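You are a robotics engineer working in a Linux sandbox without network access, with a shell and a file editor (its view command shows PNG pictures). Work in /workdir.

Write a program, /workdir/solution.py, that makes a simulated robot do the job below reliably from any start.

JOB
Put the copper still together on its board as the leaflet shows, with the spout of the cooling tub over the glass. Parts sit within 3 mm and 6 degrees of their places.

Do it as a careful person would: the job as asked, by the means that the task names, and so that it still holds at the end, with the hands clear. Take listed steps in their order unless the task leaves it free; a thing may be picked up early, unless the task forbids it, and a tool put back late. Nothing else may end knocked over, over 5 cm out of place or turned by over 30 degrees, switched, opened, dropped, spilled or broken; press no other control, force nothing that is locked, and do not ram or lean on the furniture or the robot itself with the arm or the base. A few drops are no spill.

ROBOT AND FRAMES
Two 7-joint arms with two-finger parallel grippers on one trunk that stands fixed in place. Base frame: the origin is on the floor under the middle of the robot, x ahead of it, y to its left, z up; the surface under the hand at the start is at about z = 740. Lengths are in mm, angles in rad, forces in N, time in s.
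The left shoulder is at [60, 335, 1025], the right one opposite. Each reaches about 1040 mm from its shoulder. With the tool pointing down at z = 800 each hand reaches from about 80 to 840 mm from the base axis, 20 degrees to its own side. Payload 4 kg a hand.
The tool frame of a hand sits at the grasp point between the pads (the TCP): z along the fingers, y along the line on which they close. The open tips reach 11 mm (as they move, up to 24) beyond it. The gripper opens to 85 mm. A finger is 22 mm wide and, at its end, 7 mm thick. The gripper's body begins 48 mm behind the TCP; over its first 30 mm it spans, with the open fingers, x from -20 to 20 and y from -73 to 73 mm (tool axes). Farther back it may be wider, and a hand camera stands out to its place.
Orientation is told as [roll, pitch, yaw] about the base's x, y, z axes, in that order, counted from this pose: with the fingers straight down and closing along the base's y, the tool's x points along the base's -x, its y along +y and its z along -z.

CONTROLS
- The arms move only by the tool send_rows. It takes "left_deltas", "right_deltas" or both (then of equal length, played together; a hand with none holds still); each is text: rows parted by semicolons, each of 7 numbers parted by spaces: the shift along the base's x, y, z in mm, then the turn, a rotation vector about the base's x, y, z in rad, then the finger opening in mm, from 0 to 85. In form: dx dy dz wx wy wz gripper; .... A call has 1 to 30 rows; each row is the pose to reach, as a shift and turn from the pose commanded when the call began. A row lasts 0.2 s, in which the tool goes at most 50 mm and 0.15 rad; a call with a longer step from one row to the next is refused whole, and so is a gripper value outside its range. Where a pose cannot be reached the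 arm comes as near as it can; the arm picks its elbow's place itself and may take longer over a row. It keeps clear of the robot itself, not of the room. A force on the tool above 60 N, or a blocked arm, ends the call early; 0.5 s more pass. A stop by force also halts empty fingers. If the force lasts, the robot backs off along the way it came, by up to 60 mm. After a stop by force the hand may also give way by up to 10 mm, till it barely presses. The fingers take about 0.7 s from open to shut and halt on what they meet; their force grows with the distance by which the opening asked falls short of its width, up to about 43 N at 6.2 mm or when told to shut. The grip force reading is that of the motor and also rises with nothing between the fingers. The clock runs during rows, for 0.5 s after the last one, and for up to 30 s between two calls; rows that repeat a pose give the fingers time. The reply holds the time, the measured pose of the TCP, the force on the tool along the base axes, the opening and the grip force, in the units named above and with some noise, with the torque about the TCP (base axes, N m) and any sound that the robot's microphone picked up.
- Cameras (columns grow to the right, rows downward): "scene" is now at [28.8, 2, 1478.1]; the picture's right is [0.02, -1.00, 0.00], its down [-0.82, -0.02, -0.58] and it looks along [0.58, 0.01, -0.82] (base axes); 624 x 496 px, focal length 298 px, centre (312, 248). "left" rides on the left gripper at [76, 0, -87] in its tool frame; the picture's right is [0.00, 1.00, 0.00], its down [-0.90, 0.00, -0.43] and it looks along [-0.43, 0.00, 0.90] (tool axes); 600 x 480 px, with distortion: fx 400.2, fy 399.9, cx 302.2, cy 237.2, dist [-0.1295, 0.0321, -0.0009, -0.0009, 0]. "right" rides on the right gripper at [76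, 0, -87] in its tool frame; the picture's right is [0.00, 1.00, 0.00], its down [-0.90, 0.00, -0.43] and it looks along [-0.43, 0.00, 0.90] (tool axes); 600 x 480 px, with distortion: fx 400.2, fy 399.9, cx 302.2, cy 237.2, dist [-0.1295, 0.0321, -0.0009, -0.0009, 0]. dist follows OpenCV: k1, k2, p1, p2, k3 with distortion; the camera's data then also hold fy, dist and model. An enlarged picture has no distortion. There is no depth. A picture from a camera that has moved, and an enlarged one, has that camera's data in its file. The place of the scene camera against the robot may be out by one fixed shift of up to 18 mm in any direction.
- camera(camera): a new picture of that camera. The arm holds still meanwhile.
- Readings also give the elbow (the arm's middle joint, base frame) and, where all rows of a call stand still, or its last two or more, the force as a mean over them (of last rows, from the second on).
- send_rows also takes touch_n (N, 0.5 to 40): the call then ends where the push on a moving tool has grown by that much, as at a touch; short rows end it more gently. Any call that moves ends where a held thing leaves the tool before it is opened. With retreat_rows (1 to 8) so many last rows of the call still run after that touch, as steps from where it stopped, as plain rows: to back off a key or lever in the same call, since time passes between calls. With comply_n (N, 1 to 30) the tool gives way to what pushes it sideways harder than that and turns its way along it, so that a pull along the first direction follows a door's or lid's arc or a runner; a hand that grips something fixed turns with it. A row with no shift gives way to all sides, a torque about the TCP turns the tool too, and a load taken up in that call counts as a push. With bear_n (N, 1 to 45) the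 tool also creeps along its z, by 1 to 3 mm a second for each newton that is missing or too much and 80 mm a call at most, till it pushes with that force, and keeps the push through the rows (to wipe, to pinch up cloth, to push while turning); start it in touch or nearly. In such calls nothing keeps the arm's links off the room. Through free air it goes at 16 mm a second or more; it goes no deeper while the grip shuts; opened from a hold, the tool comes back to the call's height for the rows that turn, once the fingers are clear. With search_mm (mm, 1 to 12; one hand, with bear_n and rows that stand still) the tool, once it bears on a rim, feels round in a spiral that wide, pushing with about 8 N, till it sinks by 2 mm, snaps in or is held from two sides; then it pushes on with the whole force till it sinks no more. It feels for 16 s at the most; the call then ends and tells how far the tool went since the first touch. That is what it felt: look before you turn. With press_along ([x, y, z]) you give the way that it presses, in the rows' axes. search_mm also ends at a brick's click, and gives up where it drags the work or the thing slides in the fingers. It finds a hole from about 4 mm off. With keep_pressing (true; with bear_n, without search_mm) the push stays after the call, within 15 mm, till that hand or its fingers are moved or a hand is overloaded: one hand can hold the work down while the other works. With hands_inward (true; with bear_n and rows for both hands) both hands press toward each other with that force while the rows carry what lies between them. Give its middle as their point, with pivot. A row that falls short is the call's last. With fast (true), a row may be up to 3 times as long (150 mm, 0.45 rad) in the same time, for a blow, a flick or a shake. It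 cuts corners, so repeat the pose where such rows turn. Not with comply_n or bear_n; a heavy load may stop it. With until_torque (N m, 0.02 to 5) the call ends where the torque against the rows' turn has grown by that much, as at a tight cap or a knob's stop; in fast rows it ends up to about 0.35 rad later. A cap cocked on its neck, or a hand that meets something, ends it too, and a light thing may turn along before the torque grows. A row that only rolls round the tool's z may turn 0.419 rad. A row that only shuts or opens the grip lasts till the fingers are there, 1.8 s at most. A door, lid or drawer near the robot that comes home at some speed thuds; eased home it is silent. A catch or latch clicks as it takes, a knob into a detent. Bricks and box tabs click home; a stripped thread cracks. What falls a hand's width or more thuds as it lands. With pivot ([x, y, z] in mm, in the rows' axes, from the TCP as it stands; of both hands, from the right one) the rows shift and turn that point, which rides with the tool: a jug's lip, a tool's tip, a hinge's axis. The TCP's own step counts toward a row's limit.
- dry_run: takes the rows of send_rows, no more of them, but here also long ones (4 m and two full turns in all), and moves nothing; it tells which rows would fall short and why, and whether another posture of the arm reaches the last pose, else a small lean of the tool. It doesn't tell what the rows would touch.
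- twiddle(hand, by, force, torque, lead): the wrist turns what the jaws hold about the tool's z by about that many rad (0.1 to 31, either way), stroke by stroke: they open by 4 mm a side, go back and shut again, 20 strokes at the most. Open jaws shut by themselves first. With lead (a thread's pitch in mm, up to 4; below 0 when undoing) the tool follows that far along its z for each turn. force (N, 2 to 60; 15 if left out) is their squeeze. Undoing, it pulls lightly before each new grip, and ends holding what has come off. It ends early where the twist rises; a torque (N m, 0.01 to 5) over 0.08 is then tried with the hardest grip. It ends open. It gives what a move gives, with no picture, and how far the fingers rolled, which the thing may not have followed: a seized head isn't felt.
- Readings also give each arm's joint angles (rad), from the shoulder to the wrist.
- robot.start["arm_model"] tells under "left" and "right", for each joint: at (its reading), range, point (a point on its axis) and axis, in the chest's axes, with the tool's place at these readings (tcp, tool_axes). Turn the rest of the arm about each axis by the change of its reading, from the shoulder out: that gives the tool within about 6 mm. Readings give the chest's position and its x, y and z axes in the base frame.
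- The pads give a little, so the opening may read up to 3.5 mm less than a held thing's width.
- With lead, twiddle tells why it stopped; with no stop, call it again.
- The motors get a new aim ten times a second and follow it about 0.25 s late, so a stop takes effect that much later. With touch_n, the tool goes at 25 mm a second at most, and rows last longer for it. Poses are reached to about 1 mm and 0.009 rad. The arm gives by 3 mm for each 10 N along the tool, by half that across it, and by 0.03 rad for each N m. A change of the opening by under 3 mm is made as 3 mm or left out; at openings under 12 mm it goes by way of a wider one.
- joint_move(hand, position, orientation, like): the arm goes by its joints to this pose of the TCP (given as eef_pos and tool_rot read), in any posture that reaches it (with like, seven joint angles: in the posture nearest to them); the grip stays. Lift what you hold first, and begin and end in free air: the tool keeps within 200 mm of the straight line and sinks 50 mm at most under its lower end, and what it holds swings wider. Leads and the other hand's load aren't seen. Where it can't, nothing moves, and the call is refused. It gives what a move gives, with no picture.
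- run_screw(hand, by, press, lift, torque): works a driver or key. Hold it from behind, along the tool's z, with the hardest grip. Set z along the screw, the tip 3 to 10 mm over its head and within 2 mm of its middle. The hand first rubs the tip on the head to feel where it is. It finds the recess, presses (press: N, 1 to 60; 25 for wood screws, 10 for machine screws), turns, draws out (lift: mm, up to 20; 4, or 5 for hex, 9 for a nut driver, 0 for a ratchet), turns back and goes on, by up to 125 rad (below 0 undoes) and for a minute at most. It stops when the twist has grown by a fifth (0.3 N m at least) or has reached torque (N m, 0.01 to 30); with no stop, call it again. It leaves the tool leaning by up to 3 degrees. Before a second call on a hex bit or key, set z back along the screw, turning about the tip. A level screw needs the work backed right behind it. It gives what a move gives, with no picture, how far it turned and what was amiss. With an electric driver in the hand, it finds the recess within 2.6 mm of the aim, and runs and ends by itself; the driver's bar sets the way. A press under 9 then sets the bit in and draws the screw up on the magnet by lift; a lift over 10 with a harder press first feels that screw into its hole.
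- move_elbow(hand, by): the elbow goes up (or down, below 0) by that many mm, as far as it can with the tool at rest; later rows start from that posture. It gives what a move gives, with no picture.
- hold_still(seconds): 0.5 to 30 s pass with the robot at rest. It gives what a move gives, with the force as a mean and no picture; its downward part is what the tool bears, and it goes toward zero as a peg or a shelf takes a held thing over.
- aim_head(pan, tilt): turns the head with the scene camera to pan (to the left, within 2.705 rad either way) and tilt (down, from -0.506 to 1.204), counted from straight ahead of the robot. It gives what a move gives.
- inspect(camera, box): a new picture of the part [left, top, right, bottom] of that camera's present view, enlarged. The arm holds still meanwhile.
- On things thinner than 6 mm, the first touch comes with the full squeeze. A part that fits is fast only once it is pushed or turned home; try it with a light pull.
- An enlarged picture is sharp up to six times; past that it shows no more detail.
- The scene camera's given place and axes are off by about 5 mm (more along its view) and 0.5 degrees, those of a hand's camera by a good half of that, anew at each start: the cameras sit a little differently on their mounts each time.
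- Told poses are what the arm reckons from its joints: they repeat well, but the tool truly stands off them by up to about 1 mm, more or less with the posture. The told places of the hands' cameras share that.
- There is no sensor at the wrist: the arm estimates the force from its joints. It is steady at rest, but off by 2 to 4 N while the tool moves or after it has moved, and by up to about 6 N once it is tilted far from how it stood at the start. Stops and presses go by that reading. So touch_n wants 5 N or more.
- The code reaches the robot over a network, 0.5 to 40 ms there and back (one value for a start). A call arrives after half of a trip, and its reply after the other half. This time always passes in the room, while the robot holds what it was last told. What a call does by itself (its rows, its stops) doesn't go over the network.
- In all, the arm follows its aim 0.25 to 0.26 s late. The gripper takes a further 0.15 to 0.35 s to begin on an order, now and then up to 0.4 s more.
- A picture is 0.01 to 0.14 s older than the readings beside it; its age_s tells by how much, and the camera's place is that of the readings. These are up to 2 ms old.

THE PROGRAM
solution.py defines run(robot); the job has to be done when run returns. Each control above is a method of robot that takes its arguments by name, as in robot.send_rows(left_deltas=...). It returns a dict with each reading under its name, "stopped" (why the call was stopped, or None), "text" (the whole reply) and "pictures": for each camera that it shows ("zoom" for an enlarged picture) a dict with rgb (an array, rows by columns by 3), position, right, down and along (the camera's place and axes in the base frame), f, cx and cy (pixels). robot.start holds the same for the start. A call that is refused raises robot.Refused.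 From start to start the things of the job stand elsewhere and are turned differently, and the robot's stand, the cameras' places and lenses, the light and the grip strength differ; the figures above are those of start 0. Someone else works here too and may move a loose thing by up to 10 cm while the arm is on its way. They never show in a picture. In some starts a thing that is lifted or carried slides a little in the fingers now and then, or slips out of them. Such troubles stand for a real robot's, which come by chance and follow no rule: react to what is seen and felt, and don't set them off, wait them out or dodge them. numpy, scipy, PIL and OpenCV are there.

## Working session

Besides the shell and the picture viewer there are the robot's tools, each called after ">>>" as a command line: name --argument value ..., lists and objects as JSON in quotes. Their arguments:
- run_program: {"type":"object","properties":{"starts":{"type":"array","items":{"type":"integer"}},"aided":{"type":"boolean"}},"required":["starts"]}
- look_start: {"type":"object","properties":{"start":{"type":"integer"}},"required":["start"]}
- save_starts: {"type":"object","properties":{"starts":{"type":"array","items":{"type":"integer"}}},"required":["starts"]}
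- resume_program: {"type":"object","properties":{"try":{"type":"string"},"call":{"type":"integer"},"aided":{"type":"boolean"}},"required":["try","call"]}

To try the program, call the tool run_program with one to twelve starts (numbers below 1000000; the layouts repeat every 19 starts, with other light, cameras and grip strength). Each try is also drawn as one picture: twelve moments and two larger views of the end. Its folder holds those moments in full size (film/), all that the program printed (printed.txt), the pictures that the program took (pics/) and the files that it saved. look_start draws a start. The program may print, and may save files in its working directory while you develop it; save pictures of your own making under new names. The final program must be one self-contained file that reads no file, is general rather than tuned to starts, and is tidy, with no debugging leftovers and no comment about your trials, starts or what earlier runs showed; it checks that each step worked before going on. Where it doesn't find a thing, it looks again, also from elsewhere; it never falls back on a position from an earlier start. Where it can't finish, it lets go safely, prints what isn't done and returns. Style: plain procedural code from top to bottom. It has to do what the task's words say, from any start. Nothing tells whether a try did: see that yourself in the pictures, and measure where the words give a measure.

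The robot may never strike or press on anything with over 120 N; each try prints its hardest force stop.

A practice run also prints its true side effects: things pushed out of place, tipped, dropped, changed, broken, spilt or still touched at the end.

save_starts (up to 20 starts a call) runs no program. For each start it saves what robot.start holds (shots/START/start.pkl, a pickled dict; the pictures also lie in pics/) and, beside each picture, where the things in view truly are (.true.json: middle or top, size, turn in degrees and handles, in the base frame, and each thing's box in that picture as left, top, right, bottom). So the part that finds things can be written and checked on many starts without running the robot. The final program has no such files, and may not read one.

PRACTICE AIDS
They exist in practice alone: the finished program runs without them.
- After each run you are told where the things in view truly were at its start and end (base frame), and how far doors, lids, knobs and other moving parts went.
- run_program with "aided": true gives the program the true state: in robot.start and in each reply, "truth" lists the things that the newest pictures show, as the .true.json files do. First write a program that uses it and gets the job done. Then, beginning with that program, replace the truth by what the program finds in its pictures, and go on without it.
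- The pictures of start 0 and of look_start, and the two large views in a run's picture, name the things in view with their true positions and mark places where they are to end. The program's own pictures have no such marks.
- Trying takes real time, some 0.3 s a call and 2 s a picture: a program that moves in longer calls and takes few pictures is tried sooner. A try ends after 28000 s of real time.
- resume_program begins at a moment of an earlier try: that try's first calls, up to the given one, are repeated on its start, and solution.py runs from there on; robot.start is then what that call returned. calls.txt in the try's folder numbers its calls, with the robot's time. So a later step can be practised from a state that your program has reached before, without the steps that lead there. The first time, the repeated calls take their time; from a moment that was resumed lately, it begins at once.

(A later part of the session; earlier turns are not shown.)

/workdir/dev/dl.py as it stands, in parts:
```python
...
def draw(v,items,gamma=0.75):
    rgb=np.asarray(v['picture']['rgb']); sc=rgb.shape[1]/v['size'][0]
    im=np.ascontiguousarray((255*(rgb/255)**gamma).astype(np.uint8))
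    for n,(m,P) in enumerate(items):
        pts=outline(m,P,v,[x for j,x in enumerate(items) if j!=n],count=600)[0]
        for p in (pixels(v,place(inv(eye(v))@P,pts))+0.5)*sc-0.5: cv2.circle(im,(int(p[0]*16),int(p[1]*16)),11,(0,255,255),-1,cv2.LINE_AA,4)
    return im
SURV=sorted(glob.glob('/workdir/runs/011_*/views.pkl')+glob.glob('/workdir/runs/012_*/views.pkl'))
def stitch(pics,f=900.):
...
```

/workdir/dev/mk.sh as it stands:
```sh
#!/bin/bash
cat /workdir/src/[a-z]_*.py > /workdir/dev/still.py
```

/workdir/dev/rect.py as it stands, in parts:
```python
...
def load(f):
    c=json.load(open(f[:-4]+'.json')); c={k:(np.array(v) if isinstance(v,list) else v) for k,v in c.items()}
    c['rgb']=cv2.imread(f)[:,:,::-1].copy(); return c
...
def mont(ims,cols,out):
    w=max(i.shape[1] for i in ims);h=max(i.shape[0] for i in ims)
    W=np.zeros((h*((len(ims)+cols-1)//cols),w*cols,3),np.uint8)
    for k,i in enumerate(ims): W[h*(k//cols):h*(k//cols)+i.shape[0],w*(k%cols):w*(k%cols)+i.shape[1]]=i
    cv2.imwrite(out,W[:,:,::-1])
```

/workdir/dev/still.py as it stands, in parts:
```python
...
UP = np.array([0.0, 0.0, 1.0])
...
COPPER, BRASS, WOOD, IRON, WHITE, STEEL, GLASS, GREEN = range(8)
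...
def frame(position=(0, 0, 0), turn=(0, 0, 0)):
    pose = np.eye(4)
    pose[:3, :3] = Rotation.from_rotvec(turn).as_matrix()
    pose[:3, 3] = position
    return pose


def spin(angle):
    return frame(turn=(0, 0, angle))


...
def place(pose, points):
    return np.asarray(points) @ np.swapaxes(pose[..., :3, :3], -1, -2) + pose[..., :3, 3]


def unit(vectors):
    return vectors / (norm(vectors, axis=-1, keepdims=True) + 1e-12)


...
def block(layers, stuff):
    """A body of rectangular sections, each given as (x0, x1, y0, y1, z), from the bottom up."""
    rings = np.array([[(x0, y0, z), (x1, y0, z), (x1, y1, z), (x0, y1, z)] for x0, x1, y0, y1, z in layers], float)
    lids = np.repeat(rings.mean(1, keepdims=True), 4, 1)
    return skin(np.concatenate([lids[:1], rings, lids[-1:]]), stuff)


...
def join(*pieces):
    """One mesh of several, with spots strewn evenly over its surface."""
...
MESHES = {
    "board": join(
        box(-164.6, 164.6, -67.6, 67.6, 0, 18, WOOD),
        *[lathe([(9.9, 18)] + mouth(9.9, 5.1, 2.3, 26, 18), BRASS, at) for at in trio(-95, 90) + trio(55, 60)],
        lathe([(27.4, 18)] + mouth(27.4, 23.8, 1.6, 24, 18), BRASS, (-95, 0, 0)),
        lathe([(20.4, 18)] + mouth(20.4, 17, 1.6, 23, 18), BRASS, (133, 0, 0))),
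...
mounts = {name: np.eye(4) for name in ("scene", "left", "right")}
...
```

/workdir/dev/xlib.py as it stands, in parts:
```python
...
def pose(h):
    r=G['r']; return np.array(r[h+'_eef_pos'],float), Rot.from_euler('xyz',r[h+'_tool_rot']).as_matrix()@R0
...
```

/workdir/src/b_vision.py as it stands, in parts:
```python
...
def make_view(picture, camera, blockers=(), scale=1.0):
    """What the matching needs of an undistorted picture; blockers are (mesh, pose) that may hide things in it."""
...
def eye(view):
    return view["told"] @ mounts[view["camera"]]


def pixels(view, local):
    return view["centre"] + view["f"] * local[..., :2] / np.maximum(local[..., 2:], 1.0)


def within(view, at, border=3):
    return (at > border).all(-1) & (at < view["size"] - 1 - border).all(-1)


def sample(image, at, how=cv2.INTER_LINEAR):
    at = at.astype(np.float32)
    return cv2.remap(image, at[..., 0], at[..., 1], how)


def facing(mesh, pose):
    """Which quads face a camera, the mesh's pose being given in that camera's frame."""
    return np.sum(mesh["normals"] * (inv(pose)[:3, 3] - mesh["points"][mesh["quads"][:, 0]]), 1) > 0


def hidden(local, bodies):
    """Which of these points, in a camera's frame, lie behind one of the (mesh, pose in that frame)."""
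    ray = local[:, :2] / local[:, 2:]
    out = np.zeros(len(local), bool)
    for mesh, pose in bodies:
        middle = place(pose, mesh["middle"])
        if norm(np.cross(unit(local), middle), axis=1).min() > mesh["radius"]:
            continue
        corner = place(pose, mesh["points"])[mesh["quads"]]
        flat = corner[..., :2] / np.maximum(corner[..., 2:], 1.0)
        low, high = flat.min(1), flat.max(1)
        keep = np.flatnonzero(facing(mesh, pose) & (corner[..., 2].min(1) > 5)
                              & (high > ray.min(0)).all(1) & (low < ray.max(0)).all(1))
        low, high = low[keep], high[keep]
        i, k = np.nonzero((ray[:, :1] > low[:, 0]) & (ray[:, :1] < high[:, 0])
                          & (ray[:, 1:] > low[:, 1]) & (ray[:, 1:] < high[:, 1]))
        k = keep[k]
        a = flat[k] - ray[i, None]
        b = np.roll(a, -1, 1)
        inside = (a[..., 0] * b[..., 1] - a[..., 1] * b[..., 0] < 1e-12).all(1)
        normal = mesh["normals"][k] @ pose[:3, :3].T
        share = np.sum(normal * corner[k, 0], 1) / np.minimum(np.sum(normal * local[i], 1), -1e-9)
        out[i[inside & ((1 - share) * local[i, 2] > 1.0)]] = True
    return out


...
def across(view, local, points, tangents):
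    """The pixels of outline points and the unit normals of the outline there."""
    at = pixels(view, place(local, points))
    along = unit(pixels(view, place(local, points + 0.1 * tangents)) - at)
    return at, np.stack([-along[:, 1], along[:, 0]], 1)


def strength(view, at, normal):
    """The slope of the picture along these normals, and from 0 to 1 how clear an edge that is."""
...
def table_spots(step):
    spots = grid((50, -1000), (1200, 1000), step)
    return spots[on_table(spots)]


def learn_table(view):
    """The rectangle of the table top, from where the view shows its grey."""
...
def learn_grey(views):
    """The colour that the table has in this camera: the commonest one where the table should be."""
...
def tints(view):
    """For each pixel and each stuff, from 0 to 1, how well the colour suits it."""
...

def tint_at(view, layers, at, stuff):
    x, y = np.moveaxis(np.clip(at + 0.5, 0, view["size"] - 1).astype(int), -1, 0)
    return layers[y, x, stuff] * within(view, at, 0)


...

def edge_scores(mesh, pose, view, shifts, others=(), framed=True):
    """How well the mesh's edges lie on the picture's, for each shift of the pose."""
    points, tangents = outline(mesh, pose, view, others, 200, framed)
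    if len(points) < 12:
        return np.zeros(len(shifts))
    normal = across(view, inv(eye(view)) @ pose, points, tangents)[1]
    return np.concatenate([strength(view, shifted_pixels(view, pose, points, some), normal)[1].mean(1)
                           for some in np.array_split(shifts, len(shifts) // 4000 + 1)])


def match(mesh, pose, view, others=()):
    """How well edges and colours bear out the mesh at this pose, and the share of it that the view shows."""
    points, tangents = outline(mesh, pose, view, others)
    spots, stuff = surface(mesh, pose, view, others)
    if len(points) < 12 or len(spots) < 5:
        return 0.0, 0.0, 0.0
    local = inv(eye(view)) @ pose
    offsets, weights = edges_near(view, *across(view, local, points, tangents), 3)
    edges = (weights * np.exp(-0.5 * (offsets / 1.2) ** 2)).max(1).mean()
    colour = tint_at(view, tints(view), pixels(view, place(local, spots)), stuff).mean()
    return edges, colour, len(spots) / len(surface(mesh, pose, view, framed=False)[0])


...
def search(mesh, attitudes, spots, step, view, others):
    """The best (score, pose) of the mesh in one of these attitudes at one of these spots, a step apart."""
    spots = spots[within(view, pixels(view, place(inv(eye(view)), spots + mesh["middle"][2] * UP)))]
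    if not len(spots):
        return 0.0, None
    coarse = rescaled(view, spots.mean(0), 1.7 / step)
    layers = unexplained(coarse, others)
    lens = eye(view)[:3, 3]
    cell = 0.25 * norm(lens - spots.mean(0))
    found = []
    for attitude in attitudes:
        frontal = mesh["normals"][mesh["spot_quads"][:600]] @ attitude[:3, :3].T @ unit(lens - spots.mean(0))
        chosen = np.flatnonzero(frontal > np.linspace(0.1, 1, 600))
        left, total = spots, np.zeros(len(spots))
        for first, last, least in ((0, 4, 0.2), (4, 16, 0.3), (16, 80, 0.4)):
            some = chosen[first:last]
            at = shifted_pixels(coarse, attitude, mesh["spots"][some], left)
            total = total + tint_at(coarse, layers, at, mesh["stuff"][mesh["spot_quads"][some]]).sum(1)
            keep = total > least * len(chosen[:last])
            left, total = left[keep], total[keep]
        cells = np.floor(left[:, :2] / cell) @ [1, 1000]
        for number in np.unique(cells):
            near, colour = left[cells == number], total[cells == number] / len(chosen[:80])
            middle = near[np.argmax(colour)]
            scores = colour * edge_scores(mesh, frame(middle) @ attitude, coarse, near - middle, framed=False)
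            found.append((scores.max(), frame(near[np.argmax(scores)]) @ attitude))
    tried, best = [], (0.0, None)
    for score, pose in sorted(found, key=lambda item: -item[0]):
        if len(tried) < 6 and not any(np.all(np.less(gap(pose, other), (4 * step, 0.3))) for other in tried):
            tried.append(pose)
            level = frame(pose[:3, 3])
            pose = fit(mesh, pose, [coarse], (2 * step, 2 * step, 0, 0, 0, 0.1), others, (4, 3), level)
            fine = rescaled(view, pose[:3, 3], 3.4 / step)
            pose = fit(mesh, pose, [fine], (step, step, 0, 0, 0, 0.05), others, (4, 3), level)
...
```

```bash
cd /workdir; python3 - <<'E'
s=open('src/b_vision.py').read()
a=s.index("def tint_at("); b=s.index("def edge_scores(")
s=s[:a]+'''def tint_at(layers, at, stuff):
    height, width, depth = layers.shape
    x, y = (at[..., 0] + 0.5).astype(np.int32), (at[..., 1] + 0.5).astype(np.int32)
    inside = (x >= 0) & (x < width) & (y >= 0) & (y < height)
    return layers.take(((y * width + x) * depth + stuff) * inside) * inside


def shifted_pixels(view, pose, points, shifts):
    """The pixels of the points (rows) under each shift (columns) of their pose."""
    to_eye = inv(eye(view))
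    x, y, z = np.float32(place(to_eye @ pose, points).T)[:, :, None] + np.float32(to_eye[:3, :3] @ shifts.T)[:, None]
    scale = float(view["f"]) / np.maximum(z, 1)
    return cv2.merge([x * scale + float(view["centre"][0]), y * scale + float(view["centre"][1])])


'''+s[b:]
s=s.replace('''    normal = across(view, inv(eye(view)) @ pose, points, tangents)[1]
    return np.concatenate([strength(view, shifted_pixels(view, pose, points, some), normal)[1].mean(1)''','''    normal = across(view, inv(eye(view)) @ pose, points, tangents)[1][:, None]
    return np.concatenate([strength(view, shifted_pixels(view, pose, points, some), normal)[1].mean(0)''')
s=s.replace("tint_at(view, tints(view), ","tint_at(tints(view), ")
s=s.replace('''    return (at > border).all(-1) & (at < view["size"] - 1 - border).all(-1)''','''    inside = (at > border) & (at < view["size"] - 1 - border)
    return inside[..., 0] & inside[..., 1]''')
s=s.replace('''def sample(image, at, how=cv2.INTER_LINEAR):
    at = at.astype(np.float32)
    return cv2.remap(image, at[..., 0], at[..., 1], how)''','''def sample(image, at):
    return cv2.remap(image, np.float32(at), None, cv2.INTER_LINEAR)''')
a=s.index("    cell = 0.25"); b=s.index("        cells = np.floor")
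s=s[:a]+'''    cell = 0.25 * norm(lens - spots.mean(0))
    width = int(2 * mesh["radius"] * coarse["f"] / norm(lens - spots.mean(0))) + 3
    at = pixels(coarse, place(inv(eye(view)), spots + mesh["middle"][2] * UP))
    plenty = tint_at(cv2.blur(layers, (width, width)), at[:, None], np.arange(8)) > 0.03
    found = []
    for attitude in attitudes:
        frontal = mesh["normals"][mesh["spot_quads"][:600]] @ attitude[:3, :3].T @ unit(lens - spots.mean(0))
        chosen = np.flatnonzero(frontal > np.linspace(0.1, 1, 600))[:80]
        stuff = mesh["stuff"][mesh["spot_quads"][chosen]]
        left = spots[plenty[:, np.bincount(stuff).argmax()]]
        total = np.zeros(len(left))
        for first, last, least in ((0, 4, 0.2), (4, 16, 0.35), (16, 80, 0.45)):
            if len(left) and first < len(chosen):
                at = shifted_pixels(coarse, attitude, mesh["spots"][chosen[first:last]], left)
                total = total + tint_at(layers, at, stuff[first:last, None]).sum(0)
                keep = total > least * len(chosen[:last])
                left, total = left[keep], total[keep]
'''+s[b:].replace("len(chosen[:80])","len(chosen)")
s=s.replace('''        low, high = flat.min(1), flat.max(1)
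        keep = np.flatnonzero(facing(mesh, pose) & (corner[..., 2].min(1) > 5)
                              & (high''','''        low, high = flat.min(1), flat.max(1)
        keep = np.flatnonzero(facing(mesh, pose) & (corner[..., 2].min(1) > 5)
                              & (high''')
open('src/b_vision.py','w').write(s)
E
dev/mk.sh; cd dev; export OMP_NUM_THREADS=1; python3 -m cProfile -s tottime t3.py raw 0 1 | head -22 | cut -c1-350
```

```text
[660.   2.] [390. 650.] 011_start0 20s boar 0.61/0.00 16|leaf 0.44/0.00 -|bott 0.35/0.00 -|bott 0.35/0.00 -|pipe 0.54/0.00 -|ther 0.70/0.00 -|tub 0.81/0.00 17|boil 0.64/0.00 12|coil 0.59/0.00 20|head 0.73/0.00 17|neck 0.52/0.00 12|trip 0.75/0.00 20|trip 0.74/0.00 12|burn 0.72/0.00 14|siev 0.72/0.00 15|ther 0.65/0.00 16|glas 0.65/0.00 18
         2792205 function calls (2777501 primitive calls) in 21.778 seconds

   Ordered by: internal time

   ncalls  tottime  percall  cumtime  percall filename:lineno(function)
    88992    2.420    0.000    2.420    0.000 {method 'reduce' of 'numpy.ufunc' objects}
     2663    2.175    0.001    5.504    0.002 still.py:229(hidden)
      971    1.571    0.002    2.948    0.003 still.py:438(tint_at)
     2860    1.422    0.000    1.907    0.001 still.py:445(shifted_pixels)
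      977    1.252    0.001    1.252    0.001 {method 'take' of 'numpy.ndarray' objects}
     2418    0.963    0.000    0.963    0.000 {remap}
       17    0.892    0.052   19.479    1.146 still.py:487(search)
     2416    0.843    0.000    1.944    0.001 still.py:299(strength)
     6368    0.615    0.000    0.615    0.000 {method 'nonzero' of 'numpy.ndarray' objects}
       27    0.603    0.022    0.604    0.022 _shape_base_impl.py:676(dstack)
    24119    0.586    0.000    0.672    0.000 still.py:34(place)
       17    0.452    0.027    0.452    0.027 {blur}
     2461    0.412    0.000    6.648    0.003 still.py:266(outline)
      144    0.392    0.003    0.392    0.003 {built-in method numpy.ascontiguousarray}
    10237    0.314    0.000    0.314    0.000 still.py:211(pixels)
    17063    0.310    0.000    0.613    0.000 _linalg.py:557(inv)
```

```bash
cd /workdir/dev; cat > t4.py <<'E'
from dl import *
MM=pickle.load(open('scenemounts.pkl','rb'))
TR={2:(695,343,-90),6:(761,197,-86),22:(827,191,-96),23:(766,315,-95),24:(826,339,-96),26:(750,276,-94),28:(766,244,-91),29:(800,420,-87),30:(753,263,-91),31:(865,278,-86),32:(789,315,-89),36:(660,515,-86)}
ims=[]
for f in SURV:
    s=int(f.split('start')[1].split('/')[0])
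    o,T=pickle.load(open(f,'rb')); v=make_view(stitch(o),'scene'); S.mounts['scene']=MM[f]; learn_grey([v]); learn_table(v)
    known=[(MESHES[k],P) for k,P in map(tp,T)]
    sc,P=search(MESHES['leaflet'],[spin(a) for a in np.radians(np.arange(-120,-59,3))],table_spots(10),10,v,known); known.append((MESHES['leaflet'],P)); print(s,round(sc,2),(np.r_[P[:2,3],np.degrees(np.arctan2(P[1,0],P[0,0]))]-TR.get(s,(0,0,0))).round(1),end=' ')
    for _ in 0,1:
        sc,P=search(MESHES['bottle'],[np.eye(4)],table_spots(6),6,v,known); known.append((MESHES['bottle'],P)); print(round(sc,2),P[:2,3].round(),end=' ')
    print()
    if s in (24,36): ims.append(draw(v,known[-3:])[:520,300:1900])
mont(ims,1,'/workdir/pics/a.png')
E
python3 t4.py
```

```text
0 0.41 [889.7 277.9 -87.2] 0.34 [ 907. -533.] 0.34 [ 937. -422.] 
1 0.3 [939.8 343.6 -89.3] 0.34 [ 989. -373.] 0.32 [ 958. -484.] 
2 0.36 [ 3.3 -2.8 -0.2] 0.37 [ 837. -474.] 0.31 [ 799. -579.] 
6 0.43 [ 3.4 -0.4 -1. ] 0.36 [ 830. -470.] 0.33 [ 799. -579.] 
22 0.41 [ 1.7 -2.   0.1] 0.34 [ 876. -419.] 0.32 [ 846. -528.] 
23 0.37 [55.7 -2.2 -0.2] 0.34 [ 877. -419.] 0.29 [ 846. -528.] 
24 0.32 [ 1.6 -5.1 -0.9] 0.32 [ 878. -319.] 0.28 [ 847. -428.] 
26 0.37 [ 4.2 -2.5 -0.3] 0.37 [ 880. -520.] 0.33 [ 848. -628.] 
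27 0.36 [777.9 382.9 -90.8] 0.34 [ 857. -535.] 0.34 [ 879. -420.] 
28 0.44 [ 3.7 -0.9  0.2] 0.36 [ 829. -469.] 0.34 [ 799. -579.] 
29 0.35 [ 1.9 -3.  -0.4] 0.31 [ 879. -319.] 0.28 [ 848. -429.] 
30 0.42 [ 2.6 -2.1 -0.6] 0.37 [ 829. -469.] 0.32 [ 798. -579.] 
31 0.42 [ 0.8 -0.8 -0.4] 0.35 [ 938. -372.] 0.34 [ 908. -484.] 
32 0.39 [ 3.4 -2.9 -0.6] 0.33 [ 830. -370.] 0.32 [ 799. -480.] 
34 0.32 [813.1 409.3 -96.2] 0.3 [ 879. -319.] 0.28 [ 849. -429.] 
36 0.31 [ 3.9 -0.4 -0.1] 0.36 [ 836. -272.] 0.35 [ 806. -383.] 
```

View /workdir/pics/a.png

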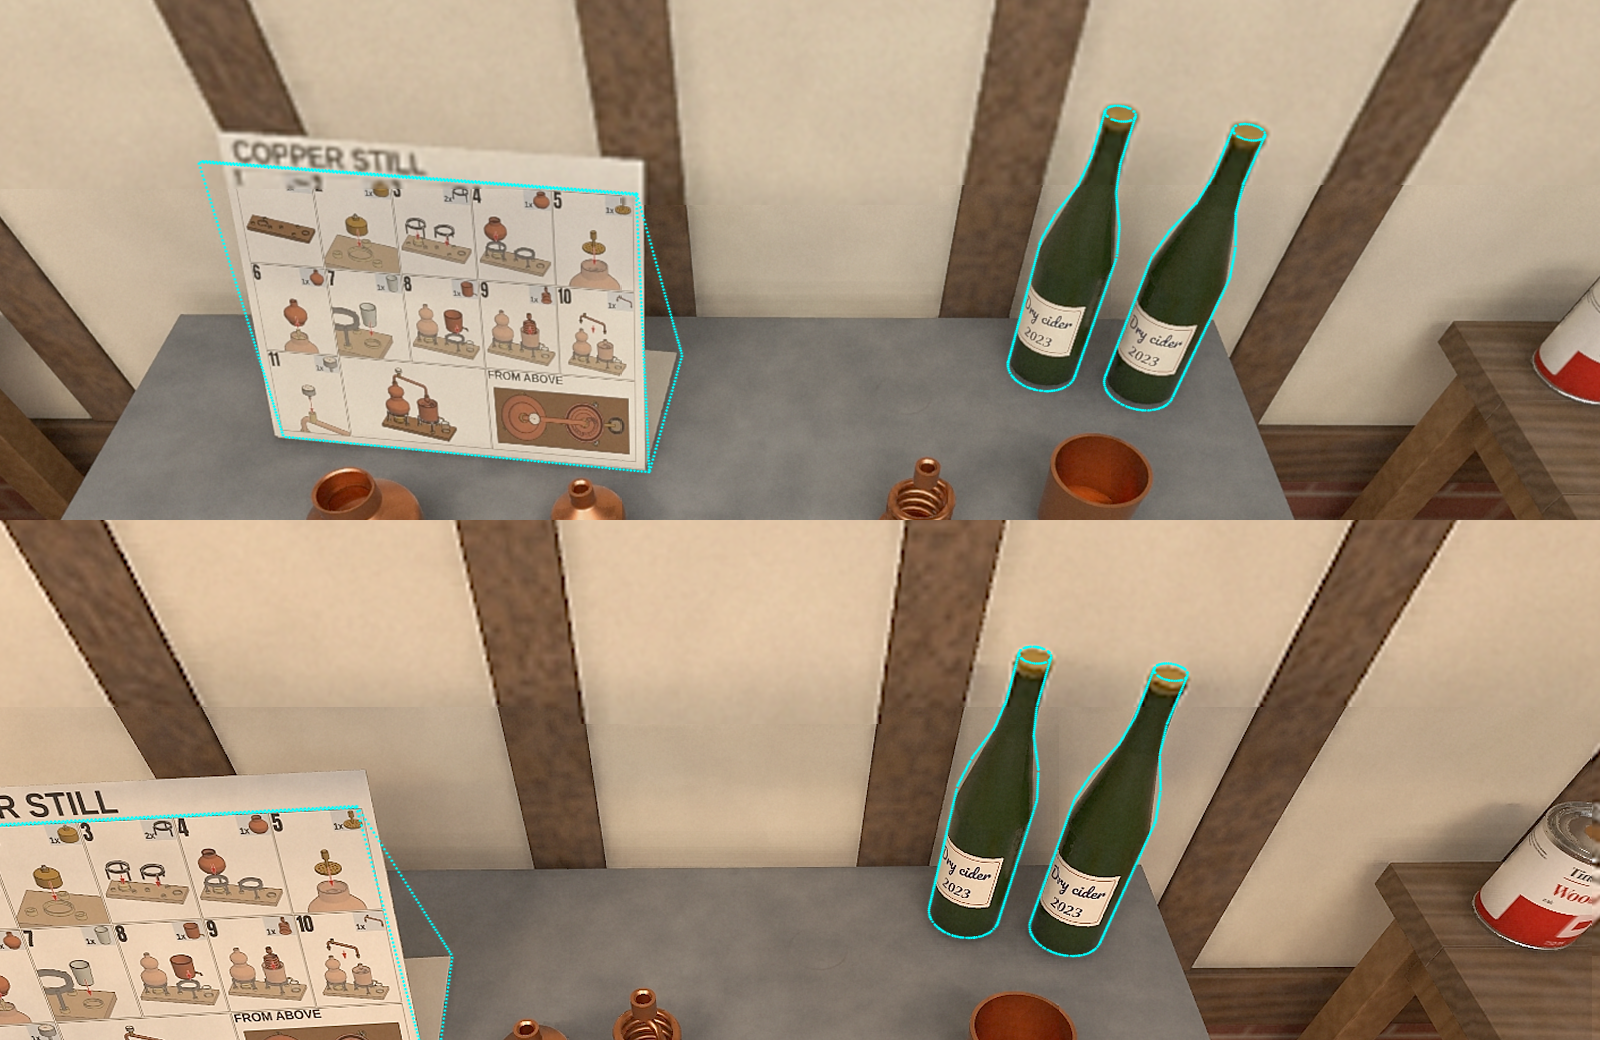

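```bash
cd /workdir/dev; cat > t5.py <<'E'
from dl import *
MM=pickle.load(open('scenemounts.pkl','rb'))
TR={2:(695,343,-90),6:(761,197,-86),22:(827,191,-96),23:(766,315,-95),24:(826,339,-96),26:(750,276,-94),28:(766,244,-91),29:(800,420,-87),30:(753,263,-91),31:(865,278,-86),32:(789,315,-89),36:(660,515,-86)}
tot={}
for f in SURV:
    s=int(f.split('start')[1].split('/')[0])
    if s not in TR: continue
    o,T=pickle.load(open(f,'rb')); v=make_view(stitch(o),'scene',scale=0.5); S.mounts['scene']=MM[f]; learn_grey([v])
    P=frame([*TR[s][:2],740],[0,0,np.radians(TR[s][2])])
    for y in range(30,70,4):
        m=join(block([(-210,210,-96,-94,0),(-210,210,y-1,y+1,265)],WHITE)); tot.setdefault(y,[]).append(match(m,P,v)[0])
print({k:round(np.mean(x),2) for k,x in tot.items()})
E
python3 t5.py
```

```text
{30: np.float64(0.37), 34: np.float64(0.39), 38: np.float64(0.43), 42: np.float64(0.49), 46: np.float64(0.53), 50: np.float64(0.56), 54: np.float64(0.66), 58: np.float64(0.63), 62: np.float64(0.48), 66: np.float64(0.39)}
```

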